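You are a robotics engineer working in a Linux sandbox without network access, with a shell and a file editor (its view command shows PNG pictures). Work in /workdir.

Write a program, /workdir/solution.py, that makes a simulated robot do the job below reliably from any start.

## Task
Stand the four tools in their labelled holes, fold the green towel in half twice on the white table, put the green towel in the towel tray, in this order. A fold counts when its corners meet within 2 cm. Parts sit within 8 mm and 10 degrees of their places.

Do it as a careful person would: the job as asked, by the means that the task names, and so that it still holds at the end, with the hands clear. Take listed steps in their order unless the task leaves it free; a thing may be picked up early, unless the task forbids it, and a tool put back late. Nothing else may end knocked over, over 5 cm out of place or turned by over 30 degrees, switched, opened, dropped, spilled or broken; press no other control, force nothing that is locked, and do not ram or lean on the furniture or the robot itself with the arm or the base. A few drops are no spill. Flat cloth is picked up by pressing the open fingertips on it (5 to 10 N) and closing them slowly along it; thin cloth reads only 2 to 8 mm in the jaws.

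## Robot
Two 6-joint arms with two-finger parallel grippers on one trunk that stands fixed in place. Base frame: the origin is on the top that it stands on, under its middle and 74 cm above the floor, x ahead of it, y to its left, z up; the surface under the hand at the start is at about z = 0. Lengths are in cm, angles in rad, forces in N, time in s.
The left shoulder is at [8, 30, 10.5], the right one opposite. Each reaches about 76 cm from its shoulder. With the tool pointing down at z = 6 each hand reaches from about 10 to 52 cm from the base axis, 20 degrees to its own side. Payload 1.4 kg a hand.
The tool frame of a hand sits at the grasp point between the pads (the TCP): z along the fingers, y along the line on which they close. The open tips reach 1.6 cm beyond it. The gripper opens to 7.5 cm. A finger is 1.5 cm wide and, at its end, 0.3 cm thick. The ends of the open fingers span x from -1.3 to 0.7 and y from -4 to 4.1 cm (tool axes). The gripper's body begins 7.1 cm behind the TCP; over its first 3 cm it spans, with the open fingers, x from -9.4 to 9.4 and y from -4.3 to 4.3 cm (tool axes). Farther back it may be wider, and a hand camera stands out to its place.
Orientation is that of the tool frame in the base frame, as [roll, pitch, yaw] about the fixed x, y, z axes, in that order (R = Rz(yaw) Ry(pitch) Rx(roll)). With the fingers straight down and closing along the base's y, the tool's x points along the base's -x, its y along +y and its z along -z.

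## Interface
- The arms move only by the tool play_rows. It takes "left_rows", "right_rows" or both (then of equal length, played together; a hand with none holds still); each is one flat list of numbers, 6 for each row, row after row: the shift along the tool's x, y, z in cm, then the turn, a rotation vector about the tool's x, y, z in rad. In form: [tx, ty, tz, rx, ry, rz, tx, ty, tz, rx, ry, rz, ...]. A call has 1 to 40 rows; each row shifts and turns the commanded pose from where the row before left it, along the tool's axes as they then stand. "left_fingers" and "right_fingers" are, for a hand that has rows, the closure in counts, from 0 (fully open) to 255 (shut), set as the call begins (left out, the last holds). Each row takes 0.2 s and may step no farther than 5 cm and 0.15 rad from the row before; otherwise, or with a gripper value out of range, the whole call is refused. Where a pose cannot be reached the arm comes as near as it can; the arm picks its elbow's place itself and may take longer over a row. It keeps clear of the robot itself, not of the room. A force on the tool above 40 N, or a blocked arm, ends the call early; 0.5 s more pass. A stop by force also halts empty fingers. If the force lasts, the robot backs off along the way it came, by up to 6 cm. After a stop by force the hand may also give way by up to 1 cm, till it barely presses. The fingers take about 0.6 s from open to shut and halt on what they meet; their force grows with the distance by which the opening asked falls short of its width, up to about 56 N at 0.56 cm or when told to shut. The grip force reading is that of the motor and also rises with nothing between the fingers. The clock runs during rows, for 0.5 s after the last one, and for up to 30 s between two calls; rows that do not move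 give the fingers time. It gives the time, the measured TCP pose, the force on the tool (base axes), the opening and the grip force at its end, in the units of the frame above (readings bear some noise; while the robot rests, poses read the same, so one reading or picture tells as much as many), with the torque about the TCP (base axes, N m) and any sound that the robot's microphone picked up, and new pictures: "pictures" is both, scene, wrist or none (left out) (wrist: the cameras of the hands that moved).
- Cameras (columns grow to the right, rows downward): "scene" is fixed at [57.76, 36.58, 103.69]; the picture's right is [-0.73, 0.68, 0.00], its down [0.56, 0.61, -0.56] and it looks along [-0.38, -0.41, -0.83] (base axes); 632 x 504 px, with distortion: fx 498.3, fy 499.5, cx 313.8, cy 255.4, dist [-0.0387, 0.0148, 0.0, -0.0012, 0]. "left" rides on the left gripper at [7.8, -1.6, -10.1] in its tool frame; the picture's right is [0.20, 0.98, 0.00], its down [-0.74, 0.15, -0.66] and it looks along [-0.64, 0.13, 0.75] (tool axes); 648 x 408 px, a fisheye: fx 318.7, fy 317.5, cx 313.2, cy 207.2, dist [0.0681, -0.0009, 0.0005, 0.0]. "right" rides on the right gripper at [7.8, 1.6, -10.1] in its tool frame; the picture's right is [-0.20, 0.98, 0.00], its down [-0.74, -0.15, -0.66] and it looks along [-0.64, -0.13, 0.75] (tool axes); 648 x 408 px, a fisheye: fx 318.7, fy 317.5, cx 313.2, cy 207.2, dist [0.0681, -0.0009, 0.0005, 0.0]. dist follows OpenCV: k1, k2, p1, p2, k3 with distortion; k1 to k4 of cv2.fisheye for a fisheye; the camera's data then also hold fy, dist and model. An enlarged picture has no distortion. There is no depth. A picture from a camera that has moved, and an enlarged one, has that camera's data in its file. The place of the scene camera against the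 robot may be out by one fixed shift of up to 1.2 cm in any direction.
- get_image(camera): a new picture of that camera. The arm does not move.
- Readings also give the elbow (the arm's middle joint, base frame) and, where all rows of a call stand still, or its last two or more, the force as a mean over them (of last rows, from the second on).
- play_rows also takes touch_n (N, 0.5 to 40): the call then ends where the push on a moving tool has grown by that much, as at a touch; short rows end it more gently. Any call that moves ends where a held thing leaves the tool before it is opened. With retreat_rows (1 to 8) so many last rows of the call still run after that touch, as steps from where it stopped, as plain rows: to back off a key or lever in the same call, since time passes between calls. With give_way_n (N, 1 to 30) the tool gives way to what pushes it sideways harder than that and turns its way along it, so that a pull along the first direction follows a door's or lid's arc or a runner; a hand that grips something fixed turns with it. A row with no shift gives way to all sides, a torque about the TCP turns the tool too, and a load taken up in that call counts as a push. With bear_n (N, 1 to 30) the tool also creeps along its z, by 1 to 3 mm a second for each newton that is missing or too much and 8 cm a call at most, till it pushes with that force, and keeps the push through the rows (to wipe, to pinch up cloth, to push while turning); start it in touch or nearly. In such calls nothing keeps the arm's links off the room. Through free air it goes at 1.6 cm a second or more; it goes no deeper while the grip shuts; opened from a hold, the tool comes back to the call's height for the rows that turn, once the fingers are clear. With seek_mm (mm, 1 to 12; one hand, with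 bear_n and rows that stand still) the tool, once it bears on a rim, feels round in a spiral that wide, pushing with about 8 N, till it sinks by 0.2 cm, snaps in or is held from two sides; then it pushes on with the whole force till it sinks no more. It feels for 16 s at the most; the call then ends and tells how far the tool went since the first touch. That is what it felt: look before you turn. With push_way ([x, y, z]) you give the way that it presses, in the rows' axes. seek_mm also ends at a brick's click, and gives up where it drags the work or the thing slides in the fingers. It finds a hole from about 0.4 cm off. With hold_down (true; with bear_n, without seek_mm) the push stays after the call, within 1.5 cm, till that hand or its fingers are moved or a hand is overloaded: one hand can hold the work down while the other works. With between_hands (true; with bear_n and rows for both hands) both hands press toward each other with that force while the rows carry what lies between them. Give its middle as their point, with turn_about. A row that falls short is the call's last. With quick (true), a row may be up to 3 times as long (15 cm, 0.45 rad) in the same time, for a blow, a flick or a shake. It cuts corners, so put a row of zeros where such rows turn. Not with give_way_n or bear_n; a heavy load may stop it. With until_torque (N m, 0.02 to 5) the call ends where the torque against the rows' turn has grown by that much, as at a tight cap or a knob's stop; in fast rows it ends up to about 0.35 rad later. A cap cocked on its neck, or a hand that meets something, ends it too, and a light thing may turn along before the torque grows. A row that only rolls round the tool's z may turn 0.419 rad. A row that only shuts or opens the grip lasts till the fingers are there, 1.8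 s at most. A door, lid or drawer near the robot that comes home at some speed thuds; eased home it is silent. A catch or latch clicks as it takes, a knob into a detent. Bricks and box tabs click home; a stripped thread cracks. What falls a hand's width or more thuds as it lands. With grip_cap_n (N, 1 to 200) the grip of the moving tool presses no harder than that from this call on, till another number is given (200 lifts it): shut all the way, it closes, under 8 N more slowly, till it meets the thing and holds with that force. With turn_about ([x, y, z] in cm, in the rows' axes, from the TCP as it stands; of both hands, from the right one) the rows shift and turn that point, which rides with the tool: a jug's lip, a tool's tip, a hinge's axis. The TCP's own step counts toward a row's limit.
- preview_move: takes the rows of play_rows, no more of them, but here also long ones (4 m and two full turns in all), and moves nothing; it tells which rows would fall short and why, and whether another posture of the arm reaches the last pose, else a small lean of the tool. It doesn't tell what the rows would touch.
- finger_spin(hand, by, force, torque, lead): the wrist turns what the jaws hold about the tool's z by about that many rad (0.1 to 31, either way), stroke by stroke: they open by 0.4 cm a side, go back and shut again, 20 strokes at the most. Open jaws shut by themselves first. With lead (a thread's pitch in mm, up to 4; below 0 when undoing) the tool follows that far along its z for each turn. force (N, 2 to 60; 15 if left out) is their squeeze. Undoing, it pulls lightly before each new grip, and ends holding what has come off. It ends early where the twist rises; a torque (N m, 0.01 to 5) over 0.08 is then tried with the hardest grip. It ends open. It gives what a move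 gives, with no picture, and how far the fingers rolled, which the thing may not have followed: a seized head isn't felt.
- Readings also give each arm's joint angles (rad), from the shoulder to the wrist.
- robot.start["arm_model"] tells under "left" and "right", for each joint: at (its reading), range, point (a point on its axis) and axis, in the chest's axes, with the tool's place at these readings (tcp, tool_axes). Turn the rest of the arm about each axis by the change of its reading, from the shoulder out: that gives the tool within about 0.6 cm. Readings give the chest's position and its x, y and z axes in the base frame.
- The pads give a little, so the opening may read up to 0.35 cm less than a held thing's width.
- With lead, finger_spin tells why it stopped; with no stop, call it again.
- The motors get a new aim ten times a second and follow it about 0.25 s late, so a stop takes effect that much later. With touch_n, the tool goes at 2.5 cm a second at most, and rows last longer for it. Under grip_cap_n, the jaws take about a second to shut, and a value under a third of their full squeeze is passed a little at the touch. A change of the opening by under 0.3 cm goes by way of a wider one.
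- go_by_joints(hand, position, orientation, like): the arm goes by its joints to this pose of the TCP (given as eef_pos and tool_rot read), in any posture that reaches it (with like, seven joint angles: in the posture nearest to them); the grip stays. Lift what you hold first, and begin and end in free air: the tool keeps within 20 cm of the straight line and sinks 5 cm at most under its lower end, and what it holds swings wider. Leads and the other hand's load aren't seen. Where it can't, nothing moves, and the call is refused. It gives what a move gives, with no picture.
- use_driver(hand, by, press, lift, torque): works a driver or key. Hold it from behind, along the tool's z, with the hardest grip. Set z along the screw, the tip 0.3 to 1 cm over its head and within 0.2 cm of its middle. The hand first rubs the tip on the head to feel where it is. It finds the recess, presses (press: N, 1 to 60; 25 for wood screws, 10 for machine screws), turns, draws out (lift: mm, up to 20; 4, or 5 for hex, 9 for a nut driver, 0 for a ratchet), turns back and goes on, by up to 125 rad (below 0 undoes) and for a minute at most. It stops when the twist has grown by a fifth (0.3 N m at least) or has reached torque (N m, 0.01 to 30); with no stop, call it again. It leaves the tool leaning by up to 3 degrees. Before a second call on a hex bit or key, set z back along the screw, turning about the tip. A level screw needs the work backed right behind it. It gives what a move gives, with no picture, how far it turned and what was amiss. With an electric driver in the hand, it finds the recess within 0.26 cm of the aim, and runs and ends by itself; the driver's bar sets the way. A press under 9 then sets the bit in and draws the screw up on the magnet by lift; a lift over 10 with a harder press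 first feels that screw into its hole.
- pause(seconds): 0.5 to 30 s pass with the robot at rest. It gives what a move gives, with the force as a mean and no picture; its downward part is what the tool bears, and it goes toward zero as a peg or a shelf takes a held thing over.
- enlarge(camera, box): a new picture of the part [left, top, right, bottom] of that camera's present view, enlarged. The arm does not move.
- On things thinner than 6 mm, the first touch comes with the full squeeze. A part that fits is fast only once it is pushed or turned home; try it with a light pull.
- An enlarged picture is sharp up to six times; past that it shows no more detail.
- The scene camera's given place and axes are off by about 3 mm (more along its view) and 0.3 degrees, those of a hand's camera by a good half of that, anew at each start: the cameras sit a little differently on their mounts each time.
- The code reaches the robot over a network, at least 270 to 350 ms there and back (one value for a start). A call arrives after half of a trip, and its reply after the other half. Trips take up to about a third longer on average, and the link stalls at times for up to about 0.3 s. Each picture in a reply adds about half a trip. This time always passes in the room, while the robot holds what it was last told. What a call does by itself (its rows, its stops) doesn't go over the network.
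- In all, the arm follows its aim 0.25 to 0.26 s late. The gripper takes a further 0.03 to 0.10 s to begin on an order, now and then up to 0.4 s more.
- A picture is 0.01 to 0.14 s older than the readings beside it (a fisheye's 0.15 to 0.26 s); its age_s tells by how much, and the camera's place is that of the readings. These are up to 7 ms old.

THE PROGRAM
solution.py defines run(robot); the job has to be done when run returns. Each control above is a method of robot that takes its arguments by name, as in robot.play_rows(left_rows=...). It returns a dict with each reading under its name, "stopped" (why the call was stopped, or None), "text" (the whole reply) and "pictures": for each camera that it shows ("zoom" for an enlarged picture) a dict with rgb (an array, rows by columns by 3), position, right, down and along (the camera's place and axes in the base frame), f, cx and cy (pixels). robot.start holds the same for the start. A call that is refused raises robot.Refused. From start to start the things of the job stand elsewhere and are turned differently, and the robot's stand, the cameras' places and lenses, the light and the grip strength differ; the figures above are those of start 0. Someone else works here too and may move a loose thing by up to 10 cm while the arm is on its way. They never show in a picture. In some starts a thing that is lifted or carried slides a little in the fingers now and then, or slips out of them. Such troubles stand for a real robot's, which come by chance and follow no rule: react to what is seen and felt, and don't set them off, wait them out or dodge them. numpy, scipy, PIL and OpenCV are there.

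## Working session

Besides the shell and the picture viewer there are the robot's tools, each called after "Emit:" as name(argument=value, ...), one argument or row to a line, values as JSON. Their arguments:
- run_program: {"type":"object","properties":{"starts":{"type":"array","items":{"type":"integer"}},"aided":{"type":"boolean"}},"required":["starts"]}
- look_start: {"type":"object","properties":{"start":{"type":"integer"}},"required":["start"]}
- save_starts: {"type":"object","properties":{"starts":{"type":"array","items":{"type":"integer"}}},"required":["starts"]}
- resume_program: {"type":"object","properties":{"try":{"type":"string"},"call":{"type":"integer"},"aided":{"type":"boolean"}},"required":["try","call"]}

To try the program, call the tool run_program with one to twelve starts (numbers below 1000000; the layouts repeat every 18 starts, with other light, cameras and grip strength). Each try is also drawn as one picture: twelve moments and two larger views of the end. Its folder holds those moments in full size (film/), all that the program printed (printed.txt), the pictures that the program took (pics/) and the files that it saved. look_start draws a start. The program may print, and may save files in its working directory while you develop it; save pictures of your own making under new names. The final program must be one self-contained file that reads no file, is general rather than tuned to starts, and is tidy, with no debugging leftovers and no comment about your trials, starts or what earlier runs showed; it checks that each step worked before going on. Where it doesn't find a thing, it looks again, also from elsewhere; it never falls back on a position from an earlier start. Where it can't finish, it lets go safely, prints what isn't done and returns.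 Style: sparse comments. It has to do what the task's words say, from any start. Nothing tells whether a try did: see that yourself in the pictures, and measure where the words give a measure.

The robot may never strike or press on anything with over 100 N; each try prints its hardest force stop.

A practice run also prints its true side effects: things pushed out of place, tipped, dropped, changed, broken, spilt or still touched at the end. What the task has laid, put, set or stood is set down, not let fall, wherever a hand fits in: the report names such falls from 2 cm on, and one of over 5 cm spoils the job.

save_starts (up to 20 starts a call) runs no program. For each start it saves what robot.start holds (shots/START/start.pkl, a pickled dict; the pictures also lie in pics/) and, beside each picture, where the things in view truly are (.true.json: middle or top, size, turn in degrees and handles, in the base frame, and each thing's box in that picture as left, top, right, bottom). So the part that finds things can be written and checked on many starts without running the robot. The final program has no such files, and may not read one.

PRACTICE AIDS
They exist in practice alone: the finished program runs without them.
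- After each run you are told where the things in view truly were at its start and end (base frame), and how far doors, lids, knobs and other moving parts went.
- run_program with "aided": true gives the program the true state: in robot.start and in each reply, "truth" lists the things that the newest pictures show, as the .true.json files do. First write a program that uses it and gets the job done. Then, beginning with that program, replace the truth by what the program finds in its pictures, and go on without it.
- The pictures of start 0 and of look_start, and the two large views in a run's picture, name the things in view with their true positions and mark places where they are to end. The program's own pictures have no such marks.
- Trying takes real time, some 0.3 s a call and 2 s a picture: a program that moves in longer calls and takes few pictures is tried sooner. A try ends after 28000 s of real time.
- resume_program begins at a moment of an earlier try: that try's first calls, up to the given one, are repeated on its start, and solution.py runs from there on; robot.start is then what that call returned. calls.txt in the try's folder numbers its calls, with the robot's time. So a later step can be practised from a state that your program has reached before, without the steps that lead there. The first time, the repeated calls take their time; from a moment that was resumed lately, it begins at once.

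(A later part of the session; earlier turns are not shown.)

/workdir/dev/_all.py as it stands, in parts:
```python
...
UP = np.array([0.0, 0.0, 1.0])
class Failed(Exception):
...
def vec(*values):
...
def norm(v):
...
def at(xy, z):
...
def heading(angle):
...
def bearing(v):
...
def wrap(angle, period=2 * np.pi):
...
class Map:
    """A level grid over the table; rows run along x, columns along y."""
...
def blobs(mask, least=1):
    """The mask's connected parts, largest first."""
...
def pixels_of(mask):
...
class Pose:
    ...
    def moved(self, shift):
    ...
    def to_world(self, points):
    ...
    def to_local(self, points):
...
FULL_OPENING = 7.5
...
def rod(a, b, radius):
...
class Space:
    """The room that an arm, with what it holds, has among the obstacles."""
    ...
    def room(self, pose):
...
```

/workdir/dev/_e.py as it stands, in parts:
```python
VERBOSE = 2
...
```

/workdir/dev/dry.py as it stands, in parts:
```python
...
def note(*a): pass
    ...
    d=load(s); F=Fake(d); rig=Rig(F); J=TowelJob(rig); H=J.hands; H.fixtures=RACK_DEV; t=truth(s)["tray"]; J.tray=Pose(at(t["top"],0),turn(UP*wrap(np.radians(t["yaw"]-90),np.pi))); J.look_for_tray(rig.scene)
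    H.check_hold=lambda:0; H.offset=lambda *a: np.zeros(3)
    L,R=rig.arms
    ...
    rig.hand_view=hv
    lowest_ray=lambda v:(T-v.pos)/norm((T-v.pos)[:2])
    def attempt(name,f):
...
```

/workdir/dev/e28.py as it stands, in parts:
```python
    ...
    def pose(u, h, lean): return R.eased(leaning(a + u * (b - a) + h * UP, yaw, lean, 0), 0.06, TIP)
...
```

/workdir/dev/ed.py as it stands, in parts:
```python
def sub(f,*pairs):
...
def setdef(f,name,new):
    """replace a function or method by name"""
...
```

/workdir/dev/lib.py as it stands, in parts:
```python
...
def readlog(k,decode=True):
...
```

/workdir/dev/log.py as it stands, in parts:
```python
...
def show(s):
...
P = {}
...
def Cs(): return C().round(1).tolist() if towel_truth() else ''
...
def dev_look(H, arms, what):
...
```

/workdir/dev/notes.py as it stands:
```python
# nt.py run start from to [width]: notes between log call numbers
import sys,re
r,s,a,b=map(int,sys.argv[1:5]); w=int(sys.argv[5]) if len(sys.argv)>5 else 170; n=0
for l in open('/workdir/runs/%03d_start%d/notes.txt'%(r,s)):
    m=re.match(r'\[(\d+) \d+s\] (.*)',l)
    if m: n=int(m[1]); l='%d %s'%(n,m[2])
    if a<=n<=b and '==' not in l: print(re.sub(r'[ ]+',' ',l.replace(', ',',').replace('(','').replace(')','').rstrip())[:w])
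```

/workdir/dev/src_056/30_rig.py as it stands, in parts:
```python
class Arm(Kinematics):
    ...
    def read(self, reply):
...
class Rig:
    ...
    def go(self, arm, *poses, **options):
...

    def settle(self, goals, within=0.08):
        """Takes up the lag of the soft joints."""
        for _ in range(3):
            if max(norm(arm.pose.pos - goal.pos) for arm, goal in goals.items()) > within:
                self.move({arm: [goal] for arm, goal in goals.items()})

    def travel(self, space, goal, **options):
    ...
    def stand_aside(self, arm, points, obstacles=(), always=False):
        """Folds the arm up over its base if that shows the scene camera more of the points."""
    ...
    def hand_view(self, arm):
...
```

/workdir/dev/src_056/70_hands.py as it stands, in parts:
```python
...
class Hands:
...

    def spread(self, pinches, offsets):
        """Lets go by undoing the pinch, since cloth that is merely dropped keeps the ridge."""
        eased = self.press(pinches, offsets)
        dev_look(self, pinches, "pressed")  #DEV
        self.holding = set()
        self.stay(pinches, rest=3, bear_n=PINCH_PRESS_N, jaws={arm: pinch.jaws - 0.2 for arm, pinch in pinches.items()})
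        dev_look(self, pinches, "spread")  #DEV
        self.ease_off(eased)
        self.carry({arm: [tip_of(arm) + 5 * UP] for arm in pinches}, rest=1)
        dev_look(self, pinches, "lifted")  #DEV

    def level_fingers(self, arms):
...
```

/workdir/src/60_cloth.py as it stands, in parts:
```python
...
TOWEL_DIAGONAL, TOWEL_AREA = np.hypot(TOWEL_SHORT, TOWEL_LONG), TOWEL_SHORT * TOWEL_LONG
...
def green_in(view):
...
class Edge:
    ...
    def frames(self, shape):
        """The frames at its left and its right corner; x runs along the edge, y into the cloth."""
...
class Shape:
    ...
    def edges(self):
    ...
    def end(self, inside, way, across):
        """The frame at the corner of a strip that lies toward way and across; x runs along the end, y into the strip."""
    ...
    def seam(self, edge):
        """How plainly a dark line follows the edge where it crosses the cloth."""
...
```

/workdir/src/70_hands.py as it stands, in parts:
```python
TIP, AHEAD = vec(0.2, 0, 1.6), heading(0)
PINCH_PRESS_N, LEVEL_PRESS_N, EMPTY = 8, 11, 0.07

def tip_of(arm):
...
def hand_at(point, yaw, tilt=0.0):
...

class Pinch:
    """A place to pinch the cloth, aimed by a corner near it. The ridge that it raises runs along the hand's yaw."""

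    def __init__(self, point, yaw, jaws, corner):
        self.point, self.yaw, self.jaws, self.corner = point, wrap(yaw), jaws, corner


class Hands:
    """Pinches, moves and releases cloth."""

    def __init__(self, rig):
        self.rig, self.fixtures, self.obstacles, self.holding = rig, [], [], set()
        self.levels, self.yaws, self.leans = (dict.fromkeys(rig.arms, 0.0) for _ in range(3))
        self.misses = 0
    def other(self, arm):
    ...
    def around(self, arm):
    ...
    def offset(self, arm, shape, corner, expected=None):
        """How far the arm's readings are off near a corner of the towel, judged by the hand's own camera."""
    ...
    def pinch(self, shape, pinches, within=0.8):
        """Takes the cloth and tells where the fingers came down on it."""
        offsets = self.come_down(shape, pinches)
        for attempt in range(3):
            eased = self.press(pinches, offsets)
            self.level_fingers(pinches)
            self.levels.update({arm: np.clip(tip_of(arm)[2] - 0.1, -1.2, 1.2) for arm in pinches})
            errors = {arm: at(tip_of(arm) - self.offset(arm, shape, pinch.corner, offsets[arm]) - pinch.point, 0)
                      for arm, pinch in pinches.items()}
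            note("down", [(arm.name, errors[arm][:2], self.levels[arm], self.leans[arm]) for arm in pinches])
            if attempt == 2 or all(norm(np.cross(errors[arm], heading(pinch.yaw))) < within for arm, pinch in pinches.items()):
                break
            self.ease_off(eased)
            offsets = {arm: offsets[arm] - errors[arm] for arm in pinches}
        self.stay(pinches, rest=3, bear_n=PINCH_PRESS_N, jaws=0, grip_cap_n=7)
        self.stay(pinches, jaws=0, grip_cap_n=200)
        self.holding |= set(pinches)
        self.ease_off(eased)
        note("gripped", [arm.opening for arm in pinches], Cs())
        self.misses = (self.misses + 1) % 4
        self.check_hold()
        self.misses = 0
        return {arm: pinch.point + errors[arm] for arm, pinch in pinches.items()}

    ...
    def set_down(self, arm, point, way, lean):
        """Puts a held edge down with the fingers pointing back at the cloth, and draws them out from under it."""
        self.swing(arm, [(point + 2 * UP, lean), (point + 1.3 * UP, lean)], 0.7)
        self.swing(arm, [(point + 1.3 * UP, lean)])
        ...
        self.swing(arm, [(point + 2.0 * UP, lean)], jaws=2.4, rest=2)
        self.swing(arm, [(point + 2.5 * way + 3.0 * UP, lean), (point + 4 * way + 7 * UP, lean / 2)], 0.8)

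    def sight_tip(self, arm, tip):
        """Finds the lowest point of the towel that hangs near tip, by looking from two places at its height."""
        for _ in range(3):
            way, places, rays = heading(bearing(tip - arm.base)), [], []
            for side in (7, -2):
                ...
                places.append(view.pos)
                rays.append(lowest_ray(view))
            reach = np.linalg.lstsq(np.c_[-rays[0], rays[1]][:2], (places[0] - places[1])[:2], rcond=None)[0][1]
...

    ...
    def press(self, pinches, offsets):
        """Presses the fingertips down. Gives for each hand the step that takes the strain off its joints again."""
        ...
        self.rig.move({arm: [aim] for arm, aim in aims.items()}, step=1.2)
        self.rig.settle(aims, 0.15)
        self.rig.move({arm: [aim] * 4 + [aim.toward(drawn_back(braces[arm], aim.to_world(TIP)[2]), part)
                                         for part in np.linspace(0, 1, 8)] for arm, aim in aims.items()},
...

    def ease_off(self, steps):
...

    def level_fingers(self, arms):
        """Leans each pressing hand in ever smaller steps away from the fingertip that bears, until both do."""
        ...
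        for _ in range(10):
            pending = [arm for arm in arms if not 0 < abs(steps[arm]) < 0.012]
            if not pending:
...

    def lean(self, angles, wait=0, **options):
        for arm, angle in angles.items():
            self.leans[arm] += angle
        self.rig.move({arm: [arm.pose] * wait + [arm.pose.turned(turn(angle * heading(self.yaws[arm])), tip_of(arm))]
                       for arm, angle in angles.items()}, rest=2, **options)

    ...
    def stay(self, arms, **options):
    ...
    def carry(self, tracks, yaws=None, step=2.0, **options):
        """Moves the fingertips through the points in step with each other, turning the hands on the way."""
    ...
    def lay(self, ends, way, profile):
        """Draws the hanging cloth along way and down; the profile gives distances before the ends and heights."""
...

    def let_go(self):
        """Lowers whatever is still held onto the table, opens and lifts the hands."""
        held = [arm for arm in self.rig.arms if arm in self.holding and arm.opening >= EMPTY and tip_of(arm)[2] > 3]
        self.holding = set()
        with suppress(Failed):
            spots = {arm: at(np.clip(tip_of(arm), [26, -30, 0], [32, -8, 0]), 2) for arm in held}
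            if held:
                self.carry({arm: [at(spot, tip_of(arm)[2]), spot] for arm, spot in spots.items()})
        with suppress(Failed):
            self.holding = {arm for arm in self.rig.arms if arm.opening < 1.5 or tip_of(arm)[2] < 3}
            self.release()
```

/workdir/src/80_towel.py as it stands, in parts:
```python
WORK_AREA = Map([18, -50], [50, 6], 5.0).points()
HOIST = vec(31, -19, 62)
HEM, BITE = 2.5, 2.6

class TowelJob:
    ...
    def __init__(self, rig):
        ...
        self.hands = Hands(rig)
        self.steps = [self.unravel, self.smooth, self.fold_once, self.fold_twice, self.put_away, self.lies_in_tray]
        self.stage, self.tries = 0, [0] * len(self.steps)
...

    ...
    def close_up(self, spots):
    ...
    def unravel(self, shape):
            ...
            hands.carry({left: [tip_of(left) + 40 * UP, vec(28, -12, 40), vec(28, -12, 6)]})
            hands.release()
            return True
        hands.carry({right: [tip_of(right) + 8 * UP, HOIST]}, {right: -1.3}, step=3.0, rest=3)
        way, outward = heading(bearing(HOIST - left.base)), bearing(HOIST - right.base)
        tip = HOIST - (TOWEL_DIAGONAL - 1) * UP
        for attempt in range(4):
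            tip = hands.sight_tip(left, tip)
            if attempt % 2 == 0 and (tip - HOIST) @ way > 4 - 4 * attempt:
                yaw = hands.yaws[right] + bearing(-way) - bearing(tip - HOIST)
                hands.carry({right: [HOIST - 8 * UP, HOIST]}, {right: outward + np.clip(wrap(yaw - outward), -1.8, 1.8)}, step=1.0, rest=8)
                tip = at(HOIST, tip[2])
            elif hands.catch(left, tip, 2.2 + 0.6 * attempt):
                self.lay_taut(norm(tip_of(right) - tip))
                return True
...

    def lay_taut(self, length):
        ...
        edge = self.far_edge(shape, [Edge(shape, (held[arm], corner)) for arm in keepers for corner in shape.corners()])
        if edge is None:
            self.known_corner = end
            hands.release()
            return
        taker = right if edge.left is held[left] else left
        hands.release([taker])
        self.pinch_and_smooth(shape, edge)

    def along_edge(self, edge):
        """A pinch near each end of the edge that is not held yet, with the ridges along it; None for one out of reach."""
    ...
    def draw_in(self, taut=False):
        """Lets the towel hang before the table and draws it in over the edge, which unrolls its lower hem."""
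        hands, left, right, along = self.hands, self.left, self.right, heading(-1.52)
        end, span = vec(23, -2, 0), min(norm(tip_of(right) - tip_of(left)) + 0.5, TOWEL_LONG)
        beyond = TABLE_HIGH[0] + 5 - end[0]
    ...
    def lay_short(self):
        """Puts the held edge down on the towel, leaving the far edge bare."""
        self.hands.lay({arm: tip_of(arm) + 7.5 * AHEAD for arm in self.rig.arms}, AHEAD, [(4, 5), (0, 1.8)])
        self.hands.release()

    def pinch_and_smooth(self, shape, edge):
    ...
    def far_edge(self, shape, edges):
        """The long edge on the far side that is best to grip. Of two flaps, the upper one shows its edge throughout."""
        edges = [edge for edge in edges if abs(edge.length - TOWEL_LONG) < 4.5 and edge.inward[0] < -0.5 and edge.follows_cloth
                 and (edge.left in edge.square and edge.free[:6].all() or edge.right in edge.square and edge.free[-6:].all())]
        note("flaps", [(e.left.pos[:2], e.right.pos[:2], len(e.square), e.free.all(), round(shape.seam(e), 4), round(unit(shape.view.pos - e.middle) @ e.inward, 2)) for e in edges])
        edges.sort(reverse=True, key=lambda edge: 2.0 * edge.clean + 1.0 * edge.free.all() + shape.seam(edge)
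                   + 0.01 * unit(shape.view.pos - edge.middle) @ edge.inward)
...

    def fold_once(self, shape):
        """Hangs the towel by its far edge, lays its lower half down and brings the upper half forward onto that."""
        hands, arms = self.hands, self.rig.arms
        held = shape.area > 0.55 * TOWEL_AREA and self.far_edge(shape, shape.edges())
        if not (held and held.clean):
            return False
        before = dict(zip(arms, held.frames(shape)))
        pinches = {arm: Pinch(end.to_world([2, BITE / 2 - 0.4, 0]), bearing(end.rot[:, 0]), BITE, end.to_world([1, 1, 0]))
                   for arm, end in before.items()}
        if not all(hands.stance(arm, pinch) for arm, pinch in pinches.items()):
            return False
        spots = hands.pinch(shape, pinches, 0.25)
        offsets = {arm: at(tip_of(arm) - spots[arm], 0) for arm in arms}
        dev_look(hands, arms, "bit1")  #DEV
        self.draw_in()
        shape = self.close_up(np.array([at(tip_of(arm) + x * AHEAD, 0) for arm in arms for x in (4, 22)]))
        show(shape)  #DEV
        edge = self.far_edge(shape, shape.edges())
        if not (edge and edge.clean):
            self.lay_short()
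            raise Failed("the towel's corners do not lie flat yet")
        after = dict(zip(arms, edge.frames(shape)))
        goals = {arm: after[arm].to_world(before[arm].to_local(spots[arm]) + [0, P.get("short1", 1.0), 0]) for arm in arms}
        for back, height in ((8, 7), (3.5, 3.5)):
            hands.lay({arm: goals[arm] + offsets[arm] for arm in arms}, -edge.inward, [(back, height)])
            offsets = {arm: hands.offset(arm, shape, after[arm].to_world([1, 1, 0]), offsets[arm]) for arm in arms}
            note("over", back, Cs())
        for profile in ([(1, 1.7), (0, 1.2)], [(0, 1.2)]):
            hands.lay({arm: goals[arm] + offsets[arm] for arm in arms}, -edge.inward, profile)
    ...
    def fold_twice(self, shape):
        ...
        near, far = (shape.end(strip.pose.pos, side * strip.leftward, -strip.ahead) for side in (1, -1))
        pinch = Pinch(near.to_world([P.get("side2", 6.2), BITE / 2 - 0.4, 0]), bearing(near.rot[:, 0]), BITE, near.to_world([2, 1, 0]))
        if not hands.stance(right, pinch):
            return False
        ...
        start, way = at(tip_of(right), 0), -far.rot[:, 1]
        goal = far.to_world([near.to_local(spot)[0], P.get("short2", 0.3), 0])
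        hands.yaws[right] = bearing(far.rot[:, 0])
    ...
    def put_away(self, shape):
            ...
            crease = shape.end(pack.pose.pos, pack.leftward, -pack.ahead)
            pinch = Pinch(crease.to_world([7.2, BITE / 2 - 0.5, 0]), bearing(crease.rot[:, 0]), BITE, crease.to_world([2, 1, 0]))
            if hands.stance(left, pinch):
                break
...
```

```bash
cd /workdir && cp -r src dev/src_059
cat > /tmp/ed1.py <<'E'
exec(open('/workdir/dev/ed.py').read())
setdef('70_hands.py','Pinch','''
class Pinch:
    """A place to pinch the cloth, aimed by a corner near it. The ridge that it raises runs along the hand's yaw."""

    def __init__(self, point, yaw, jaws, corner, lean=0.0):
        self.point, self.yaw, self.jaws, self.corner, self.lean = point, wrap(yaw), jaws, corner, lean


def bite(end, along, jaws):
    """A pinch of all layers at a strip's end: one finger bears on the table just outside them and sweeps them in."""
    return Pinch(end.to_world([along, jaws / 2 - 0.45, 0]), bearing(end.rot[:, 0]), jaws, end.to_world([2, 1, 0]),
                 0.012 * np.linalg.det(end.rot))
''')
sub('70_hands.py','''        self.stay(pinches, rest=3, bear_n=PINCH_PRESS_N, jaws=0, grip_cap_n=7)
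''','''        self.lean({arm: pinch.lean for arm, pinch in pinches.items()}, bear_n=PINCH_PRESS_N)
        self.stay(pinches, rest=3, bear_n=PINCH_PRESS_N, jaws=0, grip_cap_n=7)
''','''    def lean(self, angles, wait=0, **options):''','''    def lean(self, angles, **options):''',
'''[arm.pose] * wait + [arm.pose.turned''','''[arm.pose.turned''',
'''    def level_fingers(self, arms):''','''    def spread(self, pinches, offsets):
        """Lets go by undoing the pinch, since cloth that is merely dropped keeps the ridge."""
        eased = self.press(pinches, offsets)
        dev_look(self, pinches, "pressed")  #DEV
        self.holding = set()
        self.stay(pinches, rest=3, bear_n=PINCH_PRESS_N, jaws={arm: pinch.jaws - 0.2 for arm, pinch in pinches.items()})
        self.ease_off(eased)
        self.carry({arm: [tip_of(arm) + 5 * UP] for arm in pinches}, rest=1)
        dev_look(self, pinches, "lifted")  #DEV

    def level_fingers(self, arms):''',
'''        self.rig.settle(aims, 0.15)
''','''        self.rig.settle(aims, 0.15, 1 if self.holding else 3)
''')
sub('30_rig.py','''within=0.08):''','''within=0.08, tries=3):''','''        for _ in range(3):
            if max(norm(arm.pose.pos''','''        for _ in range(tries):
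            if max(norm(arm.pose.pos''')
setdef('70_hands.py','sight_tip','''
    def face(self, arm, tip, yaw, distance):
        """Looks along yaw at the towel that hangs from the other hand; gives the camera's place and its ray to the tip."""
        plumb = tip_of(self.other(arm))
        space = Space(arm, self.around(arm) + [rod(tip, plumb, distance / 2)])
        self.rig.travel(space, hand_at(tip - distance * heading(yaw) + 2 * UP, yaw, 1.2), jaws=FULL_OPENING, rest=2)
        view = self.rig.hand_view(arm)
        return view.pos, lowest_ray(view, plumb)

    def sight_tip(self, arm, tip):
        """Finds the lowest point of the hanging towel by looking from two places at its height."""
        for _ in range(3):
            (first, first_ray), (place, ray) = (self.face(arm, tip, bearing(tip - arm.base) + side, 14) for side in (-0.4, 0.05))
            reach = np.linalg.lstsq(np.c_[-first_ray, ray][:2], (first - place)[:2], rcond=None)[0][1]
            plumb = (tip_of(self.other(arm)) - place)[:2] @ ray[:2]
            before, tip = tip, place + np.clip(reach, plumb - 10, plumb + 10) * ray
            note("sighted", tip, reach - plumb, Cs())
            if abs(tip[2] - before[2]) < 5:
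                return tip
        raise Failed("the towel's lowest corner is not to be made out")
''')
setdef('70_hands.py','catch','''
    def catch(self, arm, tip, yaw, depth):
        """Grips the lowest point of the hanging towel, from below so that no other cloth gets between the fingers."""
        way = heading(yaw)
        place, ray = self.face(arm, tip, yaw, 8)
        tip = tip + np.clip(place + ray * norm((tip - place)[:2]) - tip, -2, 2)
        note("near", tip, yaw, Cs())
        aims = (hand_at(tip + (1.3 + depth) * way + depth * UP, yaw, tilt) for tilt in np.linspace(1.95, 1.3, 14))
        space = Space(arm, self.obstacles)
        aim = next((aim for aim in aims if min(space.room(aim), space.room(aim.moved(-8 * way))) > 1), None)
        if aim is None:
            return False
        self.rig.go(arm, aim.moved(-7.5 * way), aim, step=1.0)
        self.rig.settle({arm: aim}, 0.2)
        dev_look(self, [arm], "around")  #DEV
        self.stay([arm], jaws=0, grip_cap_n=8, rest=8)
        note("caught %.2f" % arm.opening, Cs())
        if arm.opening < 0.7:
            self.stay([arm], jaws=0, grip_cap_n=200)
        if EMPTY <= arm.opening < 0.7:
            self.holding.add(arm)
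        else:
            self.stay([arm], jaws=FULL_OPENING, grip_cap_n=200)
        self.yaws[arm] = yaw
        self.rig.go(arm, aim.moved(-8 * way + 3 * UP * (arm in self.holding)), step=2.0)
        return arm in self.holding
''')
setdef('70_hands.py','let_go','''
    def let_go(self):
        """Lowers whatever is still held onto the table, opens and lifts the hands."""
        held = [arm for arm in self.rig.arms if arm in self.holding and arm.opening >= EMPTY and tip_of(arm)[2] > 3]
        self.holding = set()
        for arm in self.rig.arms:
            with suppress(Failed):
                if held and arm not in held:
                    self.rig.stand_aside(arm, WORK_AREA, self.around(arm), always=True)
        with suppress(Failed):
            spots = {arm: at(np.clip(tip_of(arm), [26, -28, 0], [32, -12, 0]), 2) for arm in held}
            if held:
                self.carry({arm: [at(spot, tip_of(arm)[2] - 2), spot] for arm, spot in spots.items()})
        with suppress(Failed):
            self.release([arm for arm in self.rig.arms if arm.opening < 3 or tip_of(arm)[2] < 3])
''')
setdef('70_hands.py','release','''
    def release(self, arms):
        self.holding -= set(arms)
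        if arms:
            self.stay(arms, jaws=4.5, rest=2)
            self.carry({arm: [tip_of(arm) + 6 * UP] for arm in arms})
''')
sub('70_hands.py','''PINCH_PRESS_N, LEVEL_PRESS_N, EMPTY =''','''WORK_AREA = Map([18, -50], [50, 6], 5.0).points()
PINCH_PRESS_N, LEVEL_PRESS_N, EMPTY =''')
setdef('60_cloth.py','lowest_ray','''
def lowest_ray(view, plumb):
    """The ray to the lowest point of the towel that hangs from plumb, scaled to reach out one cm on the level."""
    rays = np.vstack([np.empty((0, 3))] + [view.rays(pixels_of(blob)) for blob in blobs(green_in(view) > 0.5, 80)])
    rays /= np.linalg.norm(rays[:, :2], axis=1, keepdims=True)
    points = view.pos + rays * norm((plumb - view.pos)[:2])
    rays = rays[(np.linalg.norm((points - plumb)[:, :2], axis=1) < 15) & (points[:, 2] > 6)]
    if not len(rays):
        raise Failed("the lifted towel is not to be seen")
    return rays[rays[:, 2] < rays[:, 2].min() + 0.006].mean(0)
''')
sub('80_towel.py','''WORK_AREA = Map([18, -50], [50, 6], 5.0).points()
HOIST = vec(31, -19, 62)
HEM, BITE = 2.5, 2.6''','''HOIST = vec(33, -26, 62)
HEM = 2.5''',
'''            hands.release()
            return True
        hands.carry({right: [tip_of(right) + 8''','''            hands.release([left])
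            return True
        hands.carry({right: [tip_of(right) + 8''',
'''        way, outward = heading(bearing(HOIST - left.base)), bearing(HOIST - right.base)
''','',
'''            if attempt % 2 == 0 and (tip - HOIST) @ way > 4 - 4 * attempt:
                yaw = hands.yaws[right] + bearing(-way) - bearing(tip - HOIST)
                hands.carry({right: [HOIST - 8 * UP, HOIST]}, {right: outward + np.clip(wrap(yaw - outward), -1.8, 1.8)}, step=1.0, rest=8)
                tip = at(HOIST, tip[2])
            elif hands.catch(left, tip, 2.2 + 0.6 * attempt):
''','''            side = np.copysign(0.5, -side) if attempt else np.clip((HOIST - tip) @ heading(0.32) / 7, -0.5, 0.5)
            if hands.catch(left, tip, side - 1.25, 0.6 + 0.7 * attempt):
''',
'''        tip = HOIST - (TOWEL_DIAGONAL - 1) * UP
''','''        tip, side = HOIST - (TOWEL_DIAGONAL - 3) * UP, 0.0
''',
'''        if edge is None:
            self.known_corner = end
            hands.release()
            return
        taker = right if edge.left is held[left] else left
        hands.release([taker])
        self.pinch_and_smooth(shape, edge)
''','''        if edge and edge.right is held[right]:
            hands.release([left])
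            self.pinch_and_smooth(shape, edge)
        else:
            self.known_corner = end
            hands.release(self.rig.arms)
''',
'''        self.hands.release()
''','''        self.hands.release(self.rig.arms)
''',
'''vec(23, -2, 0), min''','''vec(22, -2, 0), min''',
'''edge.free[-6:].all())]
''','''edge.free[-6:].all())
                 and (edge.free.all() or shape.seam(edge) > 0.02)]
''')
setdef('80_towel.py','fold_once','''
    def fold_once(self, shape):
        """Hangs the towel by its far edge, lays its lower half down and brings the upper half forward onto that."""
        hands, arms = self.hands, self.rig.arms
        held = shape.area > 0.55 * TOWEL_AREA and self.far_edge(shape, shape.edges())
        if not (held and held.clean):
            return False
        spots = hands.pinch(shape, self.along_edge(held))
        offsets = {arm: at(tip_of(arm) - spots[arm], 0) for arm in arms}
        spots = {arm: frame.to_local(spots[arm]) for arm, frame in zip(arms, held.frames(shape))}
        self.draw_in()
        shape = self.close_up(np.array([at(tip_of(arm) + x * AHEAD, 0) for arm in arms for x in (4, 22)]))
        show(shape)  #DEV
        edge = self.far_edge(shape, shape.edges())
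        if not (edge and edge.clean):
            self.lay_short()
            raise Failed("the towel's corners do not lie flat yet")
        pinches = self.along_edge(edge)
        for arm, frame in zip(arms, edge.frames(shape)):
            pinches[arm].point = frame.to_world(spots[arm] - [0, 0.2, 0])
        for back, height in ((8, 7), (4, 3.5), (0, 2.4)):
            hands.lay({arm: pinches[arm].point + offsets[arm] for arm in arms}, -edge.inward, [(back, height)])
            if back:
                offsets = {arm: hands.offset(arm, shape, pinches[arm].corner, offsets[arm]) for arm in arms}
            note("over", back, Cs())
        hands.spread(pinches, offsets)
        return True
''')
sub('80_towel.py','''        pinch = Pinch(near.to_world([P.get("side2", 6.2), BITE / 2 - 0.4, 0]), bearing(near.rot[:, 0]), BITE, near.to_world([2, 1, 0]))
''','''        pinch = bite(near, P.get("side2", 6.2), P.get("jaws2", 4.5))
''','P.get("short2", 0.3)','P.get("short2", 4.0)',
'''            pinch = Pinch(crease.to_world([7.2, BITE / 2 - 0.5, 0]), bearing(crease.rot[:, 0]), BITE, crease.to_world([2, 1, 0]))
''','''            pinch = bite(crease, 7.2, 2.6)
''')
E
python3 /tmp/ed1.py && sed -i 's/lowest_ray=lambda v:/lowest_ray=lambda v,p:/' dev/dry.py && python3 dev/dry.py 11 4 9; cat dev/e28.py; grep -E "bit|gripped|over|low|pack|END|VARIANT" runs/055_start29/notes.txt | cut -c1-250
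```

```text
11 diag the towel is out of reach 0.01 442 | 11 diag True 0.06 324 | VERBOSE = True
def resume_job(robot):
    rig = dev_setup(robot); job = TowelJob(rig); job.hands.fixtures = RACK_DEV; job.look_for_tray(rig.scene)
    return job
def pic(rig, arm, what, half=9):
    t = tip_of(arm)
    rig.zoom(box_corners(at(t, t[2] / 2), [half, half, t[2] / 2 + 2])); rig.hand_view(arm)
    note(what, t, arm.opening, arm.force, Cs())
def leaning(point, yaw, lean, jaws):
    """lower fingertip at point; positive lean tips the fingers to the left of yaw"""
    rot = turn(lean * heading(yaw)) @ pointing(yaw)
    return Pose(point - rot @ vec(0, -np.sign(lean) * (jaws / 2 + 0.3) * (jaws > 0), 1.6), rot)
def side_pose(point, psi, tau, plate, jaws):
    rot = turn(tau * np.cross(heading(psi), UP)) @ pointing(psi + plate * np.pi / 2)
    return Pose(point - rot @ vec(0, -np.sign(rot[2, 1]) * (jaws / 2 + 0.3) * (jaws > 0), 1.6), rot)
def drag(job, arm, p, yaw, shift, jaws=7.4):
    H, rig = job.hands, job.rig
    pin = Pinch(p, yaw, jaws, p); H.yaws[arm] = pin.yaw; H.leans[arm] = 0
    rig.travel(Space(arm, H.around(arm)), reaching(arm, p + 5 * UP, yaw), jaws=jaws, rest=1)
    eased = H.press({arm: pin}, {arm: 0.0})
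    rig.go(arm, arm.pose.moved(shift), step=0.6, bear_n=5)
    H.ease_off(eased); H.carry({arm: [tip_of(arm) + 5 * UP]}); note('dragged', Cs())
def next_variant():
    import fcntl
    with open('/workdir/dev/queue.txt', 'r+') as f:
        fcntl.flock(f, fcntl.LOCK_EX); lines = f.read().strip().split('\n'); f.seek(0); f.truncate(); f.write('\n'.join(lines[1:]))
    P.update(eval('dict(%s)' % lines[0])); print('VARIANT', P)
def run(robot):
    next_variant()
    job = resume_job(robot); rig, H = job.rig, job.hands; L, R = rig.arms
    shape = job.survey(); strip = Oblong(shape)
    end = shape.end(strip.pose.pos, strip.leftward); far = shape.end(strip.pose.pos, -strip.leftward)
    out, way = -end.rot[:, 0], end.rot[:, 1]; yaw = bearing(out)
    deep, side = P.get('deep', 3.5), P.get('side', 4.5); jaws = deep + 1.0
    pin = Pinch(end.to_world([side - 14.4, deep - jaws / 2, 0]), yaw, jaws, end.to_world([-13, 1, 0]))
    spot = H.pinch(shape, {R: pin})[R]; pic(rig, R, 'bit')
    a = at(tip_of(R), 0); b = far.to_world([-side, P.get('short', 2.5), 0]) + a - spot; lean = P.get('lean', 0.8)
    def pose(u, h, lean): return R.eased(leaning(a + u * (b - a) + h * UP, yaw, lean, 0), 0.06, TIP)
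    path = [pose(.03, 3, 0), pose(.25, 10.5, 0), pose(.5, 15, .1), pose(.75, 10.5, .5), pose(.93, 4, lean), pose(1, 2, lean), pose(1, 1.3, lean)]
    note([(round(R.margin(q), 2), round(Space(R, H.obstacles, .4).room(q), 1)) for q in path], path[-1].rot.round(2).tolist())
    rig.go(R, *path[:3], step=2); pic(rig, R, 'top', 12)
    rig.go(R, *path[3:5], step=2)
    rig.go(R, *path[5:], step=.7); pic(rig, R, 'low', 12)
    rig.go(R, R.pose.raised(1.0), jaws=3.0, rest=2); pic(rig, R, 'open', 12)
    rig.go(R, R.pose.moved(5 * way + 1 * UP), step=.7)
    rig.go(R, R.eased(R.pose.raised(5)))
    job.survey(); note('laid', Cs(), *spread4())
VARIANT {}
VARIANT {'deep': 2.2, 'side': 9}
[18 443s] gripped [0.22] [[43.9, -33.6, 0.1], [43.3, -33.9, 0.1], [44.3, 5.8, 0.6], [44.5, 5.5, 0.6]]
[20 443s] bit [35.5   6.03  1.85] 0.22 [-3.  -2.7 -0.6] [[43.8, -33.6, 0.1], [43.2, -33.8, 0.1], [44.4, 5.8, 0.8], [44.7, 5.6, 0.8]]
[27 454s] low [ 34.31 -30.64   1.45] 0.22 [-1.1  1.1  1.3] [[44.0, -33.8, 0.3], [43.2, -33.8, 0.2], [42.6, -30.8, 1.0], [43.1, -30.5, 0.5]]
END rel [[0.8, -1.5, -0.3], [-0.0, -1.5, -0.4], [-0.6, 1.4, 0.6], [-0.1, 1.8, -0.1]] max 3.4 3.4 real time 121 cpu 7Traceback (most recent call last):
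  File "/workdir/dev/dry.py", line 27, in <module>
    T=HOIST+off; J.close_up=lambda sp: crown(16.3 if off[0]<0 else 31.7); attempt('diag',lambda:J.unravel(rect([27,-10,0],[12,20])))
                                                                          ~~~~~~~^^^^^^^^^^^^^^^^^^^^^^^^^^^^^^^^^^^^^^^^^^^^^^^^^^^
  File "/workdir/dev/dry.py", line 20, in attempt
    try: r=f()
           ~^^
  File "/workdir/dev/dry.py", line 27, in <lambda>
    T=HOIST+off; J.close_up=lambda sp: crown(16.3 if off[0]<0 else 31.7); attempt('diag',lambda:J.unravel(rect([27,-10,0],[12,20])))
                                                                                                ~~~~~~~~~^^^^^^^^^^^^^^^^^^^^^^^^^^
  File "/workdir/dev/_all.py", line 1747, in unravel
    hands.pinch(shape, {arm: self.at_corner(arm, corner)})
    ~~~~~~~~~~~^^^^^^^^^^^^^^^^^^^^^^^^^^^^^^^^^^^^^^^^^^^
  File "/workdir/dev/_all.py", line 1456, in pinch
    self.level_fingers(pinches)
    ~~~~~~~~~~~~~~~~~~^^^^^^^^^
  File "/workdir/dev/_all.py", line 1585, in level_fingers
    self.lean({arm: steps[arm] * (arm in pending) for arm in arms}, bear_n=LEVEL_PRESS_N)
    ~~~~~~~~~^^^^^^^^^^^^^^^^^^^^^^^^^^^^^^^^^^^^^^^^^^^^^^^^^^^^^^^^^^^^^^^^^^^^^^^^^^^^
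  File "/workdir/dev/_all.py", line 1590, in lean
    self.rig.move({arm: [arm.pose.turned(turn(angle * heading(self.yaws[arm])), tip_of(arm))]
    ~~~~~~~~~~~~~^^^^^^^^^^^^^^^^^^^^^^^^^^^^^^^^^^^^^^^^^^^^^^^^^^^^^^^^^^^^^^^^^^^^^^^^^^^^
                   for arm, angle in angles.items()}, rest=2, **options)
                   ^^^^^^^^^^^^^^^^^^^^^^^^^^^^^^^^^^^^^^^^^^^^^^^^^^^^^
  File "/workdir/dev/_all.py", line 570, in move
    reply = self.call("play_rows", **options)
  File "/workdir/dev/_all.py", line 549, in call
    reply = getattr(self.robot, control)(**arguments)
  File "<string>", line 59, in play_rows
TypeError: unsupported operand type(s) for *: 'NoneType' and 'float'
```

```bash
cd /workdir && python3 - <<'E'
exec(open('/workdir/dev/ed.py').read())
sub('70_hands.py','if not 0 < abs(steps[arm]) < 0.012]','if not 0 < abs(steps[arm]) < 0.012 and abs(self.leans[arm]) < 0.19]')
E
sed -i 's/H.check_hold=lambda:0;/H.check_hold=lambda:0; H.level_fingers=lambda a:0;/' dev/dry.py && python3 dev/dry.py 11 4 9; printf 'stage=3,until=4,jaws2=4.5,short2=3.0\nstage=3,until=4,jaws2=3.7,short2=2.0\n' > dev/queue.txt; python3 build.py dev dev/e29.py
```

```text
11 diag True -0.2 485 | 11 diag True 0.06 292 | 11 diag True -0.24 492 | 11 diag out of the left hand's reach 0.06 179 | 11 once True -0.26 321 | 11 smooth True 0.06 271 | 11 twice True 0.07 118 | 11 put True 0.1 205 | 
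4 once True -0.21 333 | 4 smooth True 0.06 271 | 4 twice True 0.07 118 | 4 put True 0.16 200 | 
9 once True -0.21 333 | 9 smooth True 0.06 278 | 9 twice True 0.07 119 | 9 put True 0.12 214 | 
```

Emit:
resume_program(
  try="057_start39",
  call=328,
  aided=true,
)

```text
start 39: the program ran to its end; ended at 738 s after 36 calls; force stops 0; side effects: none; picture: runs/060_start39/film.png
truly, at the start (base frame, cm): plate cleaner bottle middle [37.3, -34.4, 5.8], turned 69.0 degrees; bed glue tube middle [30.6, -31.3, 4.6], turned 106.0 degrees; nozzle needle tube middle [33.7, -40.3, 3.7], turned 119.0 degrees; nozzle brush middle [27.8, -55.7, 1.0], turned -99.0 degrees; green towel middle [26.6, -9.2, 1.6], its own corners [[21.3, -13.7, 0.1], [30.3, -19.5, 1.0], [28.5, 3.7, 0.1], [23.9, 1.1, 0.1]], 24% lying open; white table top [15.5, -14.0, 0.0], turned -90.0 degrees; tray top [28.2, 20.7, 0.4], turned 83.0 degrees; towel tray middle [28.2, 20.7, 1.3], turned 83.0 degrees; red motor plug middle [35.3, 43.8, 0.6], turned -180.0 degrees; blue motor plug middle [40.0, 48.8, 0.6], turned -180.0 degrees; green motor plug middle [25.9, 44.8, 0.6], turned -180.0 degrees; yellow motor plug middle [30.6, 49.8, 0.6], turned -180.0 degrees
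truly, at the end (base frame, cm): plate cleaner bottle middle [15.6, -53.4, 6.2], turned 8.0 degrees; bed glue tube middle [15.5, -48.5, 5.0], turned 46.0 degrees; nozzle needle tube middle [15.5, -43.9, 4.1], turned 79.0 degrees; nozzle brush middle [15.5, -39.2, 6.9], turned -19.0 degrees; green towel middle [41.7, -27.1, 0.4], its own corners [[49.3, -36.2, 0.1], [49.4, -36.2, 0.6], [48.9, -36.2, 0.8], [41.6, -28.3, 0.5]], 26% lying open; white table top [15.5, -14.0, 0.0], turned -90.0 degrees; tray top [28.2, 20.7, 0.4], turned 83.0 degrees; green motor plug middle [25.9, 44.8, 0.6], turned -180.0 degrees; towel tray middle [28.2, 20.7, 1.3], turned 83.0 degrees; red motor plug middle [35.3, 43.8, 0.6], turned -180.0 degrees; yellow motor plug middle [30.6, 49.8, 0.6], turned -180.0 degrees; blue motor plug middle [40.0, 48.8, 0.6], turned -180.0 degrees; wiring chart middle [-3.4, 66.0, 13.3], turned 90.0 degrees
max 11.1 11.1
```

```bash
cd /workdir && python3 dev/notes.py 60 39 0 99 200; python3 - <<'E'
exec(open('/workdir/dev/lib.py').read())
print([(e[0],list(e[3]['pictures'])[0][0]) for e in readlog((60,39),False) if e[3]['pictures']])
E
```

```text
VARIANT {}
VARIANT {'stage': 3,'until': 4,'jaws2': 4.5,'short2': 3.0}
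4 scene shift [-0. -0.47 0.61] [True,True]
6 strip? [14.79 39.64 0. ] 0.997 [0.1,0.1,1.2],[-0.1,-0.4, 0.7],[-1.8,39.7, 0. ],'max 39.7 39.7'
9 match [-0.2 1. ] 0.959
19 match [-0.3 0.8] 0.963
19 down ['right',[-0.02, 0.15],-0.009,-0.01]
23 gripped [0.31] [[49.3,-36.3,0.1],[49.3,-36.2,1.2],[46.3,2.4,2.4],[44.6,3.0,0.1]]
25 bit [[39.0,0.2,0.7]] [[49.3,-36.2,0.1],[49.3,-36.2,1.2],[46.3,2.5,2.4],[44.6,3.1,0.1]]
27 match [0. 1.6] 0.972
27 over [ 40.57 -33.68 0. ] [[49.3,-36.1,0.1],[49.3,-36.1,1.2],[48.6,-30.6,6.1],[42.0,-25.9,3.6]]
31 low [[40.6,-33.6,1.3]] [[49.3,-36.1,0.1],[49.4,-36.1,1.1],[48.5,-33.4,3.6],[42.0,-28.7,1.5]]
END rel [[2.0,-2.0,-0.4],[2.1,-2.0,0.1],[1.6,-2.0,0.3],[-5.7,5.9,0.0]] max 11.1 11.1 real time 159 cpu 6
[(1, 's'), (4, 's'), (5, 's'), (6, 'z'), (9, 'r'), (19, 'r'), (24, 'r'), (25, 'z'), (27, 'r'), (30, 'r'), (31, 'z'), (35, 's'), (36, 'z')]
```

```bash
cd /workdir && python3 dev/lm.py 3 440 crop 60_39 6 19 24 25 31 36
```

```text
(no output)
```

View /workdir/v/m.png

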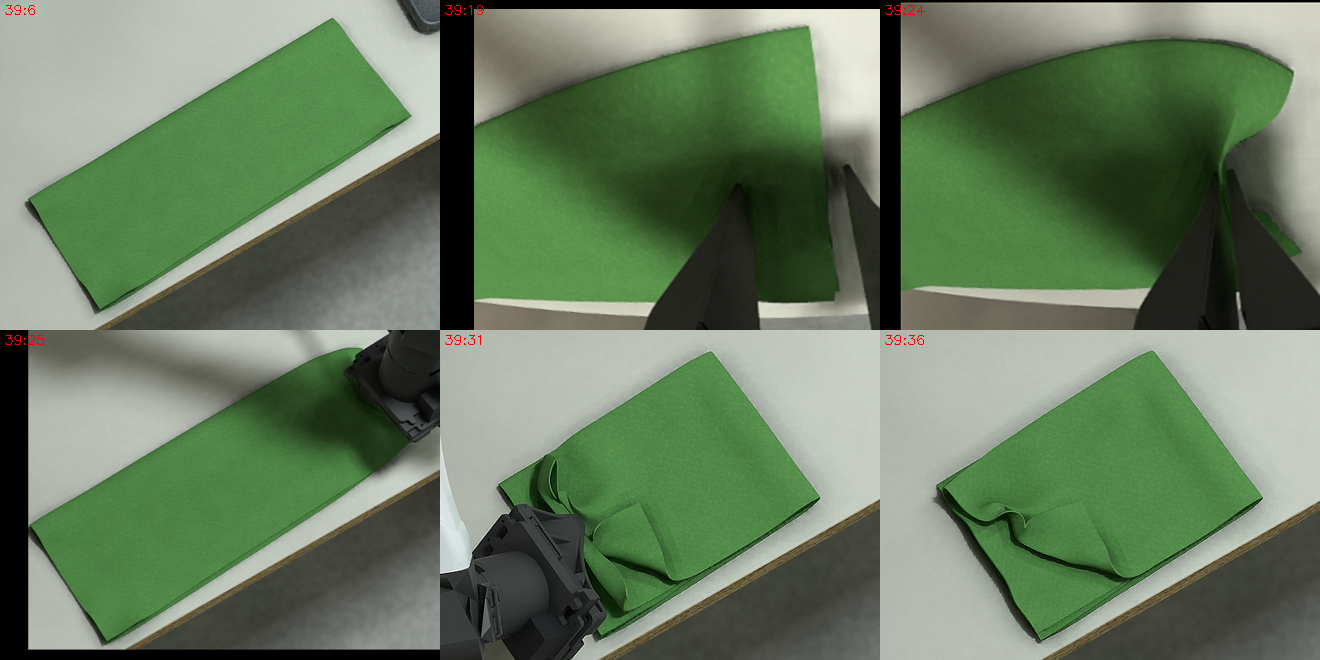

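```bash
cd /workdir && printf 'stage=3,until=4,jaws2=4.5,short2=3.0,side2=10\nstage=3,until=4,jaws2=3.0,short2=0.3,side2=9\n' > dev/queue.txt
```

```text
(no output)
```

Emit:
resume_program(
  try="057_start39",
  call=328,
  aided=true,
)

```text
start 39: the program ran to its end; ended at 757 s after 48 calls; force stops 0; side effects: none; picture: runs/061_start39/film.png
truly, at the start (base frame, cm): plate cleaner bottle middle [37.3, -34.4, 5.8], turned 69.0 degrees; bed glue tube middle [30.6, -31.3, 4.6], turned 106.0 degrees; nozzle needle tube middle [33.7, -40.3, 3.7], turned 119.0 degrees; nozzle brush middle [27.8, -55.7, 1.0], turned -99.0 degrees; green towel middle [26.6, -9.2, 1.6], its own corners [[21.3, -13.7, 0.1], [30.3, -19.5, 1.0], [28.5, 3.7, 0.1], [23.9, 1.1, 0.1]], 24% lying open; white table top [15.5, -14.0, 0.0], turned -90.0 degrees; tray top [28.2, 20.7, 0.4], turned 83.0 degrees; towel tray middle [28.2, 20.7, 1.3], turned 83.0 degrees; red motor plug middle [35.3, 43.8, 0.6], turned -180.0 degrees; blue motor plug middle [40.0, 48.8, 0.6], turned -180.0 degrees; green motor plug middle [25.9, 44.8, 0.6], turned -180.0 degrees; yellow motor plug middle [30.6, 49.8, 0.6], turned -180.0 degrees
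truly, at the end (base frame, cm): plate cleaner bottle middle [15.6, -53.4, 6.2], turned 8.0 degrees; bed glue tube middle [15.5, -48.5, 5.0], turned 46.0 degrees; nozzle needle tube middle [15.5, -43.9, 4.1], turned 79.0 degrees; nozzle brush middle [15.5, -39.2, 6.9], turned -19.0 degrees; green towel middle [42.0, -27.3, 0.4], its own corners [[49.5, -36.4, 0.1], [49.5, -36.5, 0.3], [49.1, -36.6, 0.4], [49.4, -35.9, 1.5]], 26% lying open; white table top [15.5, -14.0, 0.0], turned -90.0 degrees; tray top [28.2, 20.7, 0.4], turned 83.0 degrees; green motor plug middle [25.9, 44.8, 0.6], turned -180.0 degrees; towel tray middle [28.2, 20.7, 1.3], turned 83.0 degrees; red motor plug middle [35.3, 43.8, 0.6], turned -180.0 degrees; yellow motor plug middle [30.6, 49.8, 0.6], turned -180.0 degrees; blue motor plug middle [40.0, 48.8, 0.6], turned -180.0 degrees; wiring chart middle [-3.4, 66.0, 13.3], turned 90.0 degrees
max 0.8 1.5
```

Emit:
resume_program(
  try="057_start39",
  call=328,
  aided=true,
)

```text
start 39: the program ran to its end; ended at 738 s after 36 calls; force stops 0; side effects: none; picture: runs/062_start39/film.png
truly, at the start (base frame, cm): plate cleaner bottle middle [37.3, -34.4, 5.8], turned 69.0 degrees; bed glue tube middle [30.6, -31.3, 4.6], turned 106.0 degrees; nozzle needle tube middle [33.7, -40.3, 3.7], turned 119.0 degrees; nozzle brush middle [27.8, -55.7, 1.0], turned -99.0 degrees; green towel middle [26.6, -9.2, 1.6], its own corners [[21.3, -13.7, 0.1], [30.3, -19.5, 1.0], [28.5, 3.7, 0.1], [23.9, 1.1, 0.1]], 24% lying open; white table top [15.5, -14.0, 0.0], turned -90.0 degrees; tray top [28.2, 20.7, 0.4], turned 83.0 degrees; towel tray middle [28.2, 20.7, 1.3], turned 83.0 degrees; red motor plug middle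 [35.3, 43.8, 0.6], turned -180.0 degrees; blue motor plug middle [40.0, 48.8, 0.6], turned -180.0 degrees; green motor plug middle [25.9, 44.8, 0.6], turned -180.0 degrees; yellow motor plug middle [30.6, 49.8, 0.6], turned -180.0 degrees
truly, at the end (base frame, cm): plate cleaner bottle middle [15.6, -53.4, 6.2], turned 8.0 degrees; bed glue tube middle [15.5, -48.5, 5.0], turned 46.0 degrees; nozzle needle tube middle [15.5, -43.9, 4.1], turned 79.0 degrees; nozzle brush middle [15.5, -39.2, 6.9], turned -19.0 degrees; green towel middle [42.0, -28.4, 0.6], its own corners [[49.5, -37.5, 0.1], [49.5, -37.5, 0.9], [48.2, -37.7, 0.7], [47.4, -36.0, 3.4]], 26% lying open; white table top [15.5, -14.0, 0.0], turned -90.0 degrees; tray top [28.2, 20.7, 0.4], turned 83.0 degrees; green motor plug middle [25.9, 44.8, 0.6], turned -180.0 degrees; towel tray middle [28.2, 20.7, 1.3], turned 83.0 degrees; red motor plug middle [35.3, 43.8, 0.6], turned -180.0 degrees; yellow motor plug middle [30.6, 49.8, 0.6], turned -180.0 degrees; blue motor plug middle [40.0, 48.8, 0.6], turned -180.0 degrees; wiring chart middle [-3.4, 66.0, 13.3], turned 90.0 degrees
max 2.6 4.2
```

```bash
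cd /workdir && cat > dev/f2.py <<'E'
# f2.py RUN_START ... : fold-2 summary and montage (bit hand, low zoom/hand, pack zoom)
import sys,re,os
a=[]
for k in sys.argv[1:]:
    r,s=k.split('_'); T=open('/workdir/runs/%03d_start%s/notes.txt'%(int(r),s)).read(); a.append(k)
    print(k,re.findall(r'VARIANT (.*)',T)[-1])
    for m in re.finditer(r'\[(\d+) \d+s\] (down|gripped|bit|over|low) (.*)',T):
        if m[2]!='bit': print(' ',m[1],m[2],m[3].replace(' ','')[:150])
        if m[2]=='bit': a.append(str(int(m[1])-1))
        if m[2]=='low': a.append(m[1])
    a.append('999'); print(' ',T[T.rindex('END'):].replace(', ',',').strip())
os.system('python3 /workdir/dev/lm.py 3 400 crop '+' '.join(a))
E
python3 dev/f2.py 61_39 62_39
```

```text
61_39 {'stage': 3, 'until': 4, 'jaws2': 4.5, 'short2': 3.0, 'side2': 10}
  20 down [('right',([0.15,0.41]),(0.070),(-0.01))]
  31 down [('right',([0.1,-0.02]),(0.057),(-0.020))]
  35 gripped [0.4][[49.4,-36.4,0.1],[49.4,-36.4,1.2],[47.2,1.4,2.0],[47.3,1.3,0.5]]
  39 over [44.59-33.520.][[49.4,-36.4,0.1],[49.4,-36.4,1.2],[48.5,-29.8,5.8],[48.2,-28.7,4.8]]
  43 low [[44.6,-33.5,1.4]][[49.4,-36.4,0.1],[49.5,-36.4,1.0],[48.9,-32.6,2.9],[48.7,-31.6,1.8]]
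  END rel [[0.1,-0.0,-0.5],[0.1,-0.1,-0.3],[-0.3,-0.2,-0.2],[0.0,0.5,0.9]] max 0.8 1.5 real time 198 cpu 7
62_39 {'stage': 3, 'until': 4, 'jaws2': 3.0, 'short2': 0.3, 'side2': 9}
  19 down [('right',([0.09,0.21]),(0.110),(-0.01))]
  23 gripped [0.24][[49.2,-37.3,0.1],[49.3,-37.2,1.3],[46.8,1.0,1.7],[46.6,2.2,0.1]]
  27 over [43.59-36.960.][[49.3,-37.0,0.1],[49.3,-37.0,1.3],[47.0,-34.3,2.0],[46.9,-30.5,3.2]]
  31 low [[43.6,-36.8,1.4]][[49.5,-37.4,0.1],[49.5,-37.4,1.0],[48.2,-37.7,0.8],[43.9,-33.4,4.0]]
  END rel [[0.9,-0.3,-1.2],[0.9,-0.3,-0.4],[-0.4,-0.5,-0.6],[-1.2,1.2,2.1]] max 2.6 4.2 real time 133 cpu 7
```

View /workdir/v/m.png

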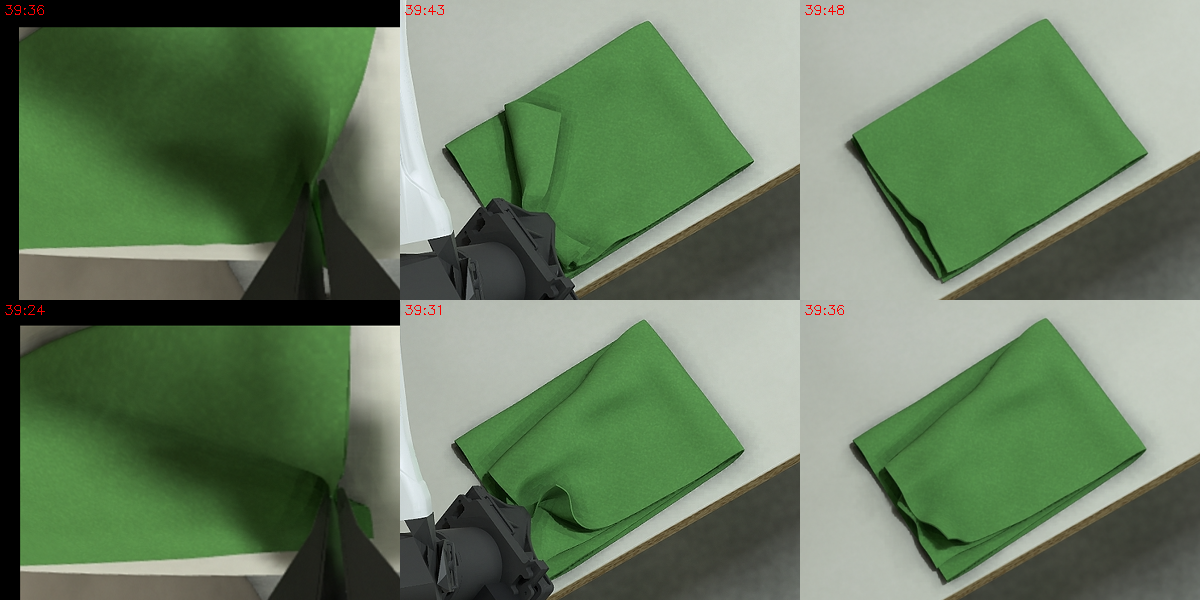

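```bash
cd /workdir
python3 - <<'E'
exec(open('/workdir/dev/ed.py').read())
sub('80_towel.py','P.get("side2", 6.2)','P.get("side2", 10)','P.get("short2", 4.0)','P.get("short2", 3.0)','bite(crease, 7.2, 2.6)','bite(crease, 7.2, P.get("jaws3", 2.6))')
sub('70_hands.py','''(point + 4 * way + 7 * UP, lean / 2)], 0.8)
''','''(point + 4 * way + 7 * UP, lean / 2)], 0.8, rest=1)
        dev_look(self, [arm], "after")  #DEV
''')
E
cat > dev/e26.py <<'E'
MAX_HUNTS = 3; MAX_REAL = 1300; VERBOSE = True
VARIANTS = {k: dict(side2=10.8, jaws3=3.2) for k in range(0, 18, 2)}
E
python3 build.py dev dev/e26.py
```

```text
(no output)
```

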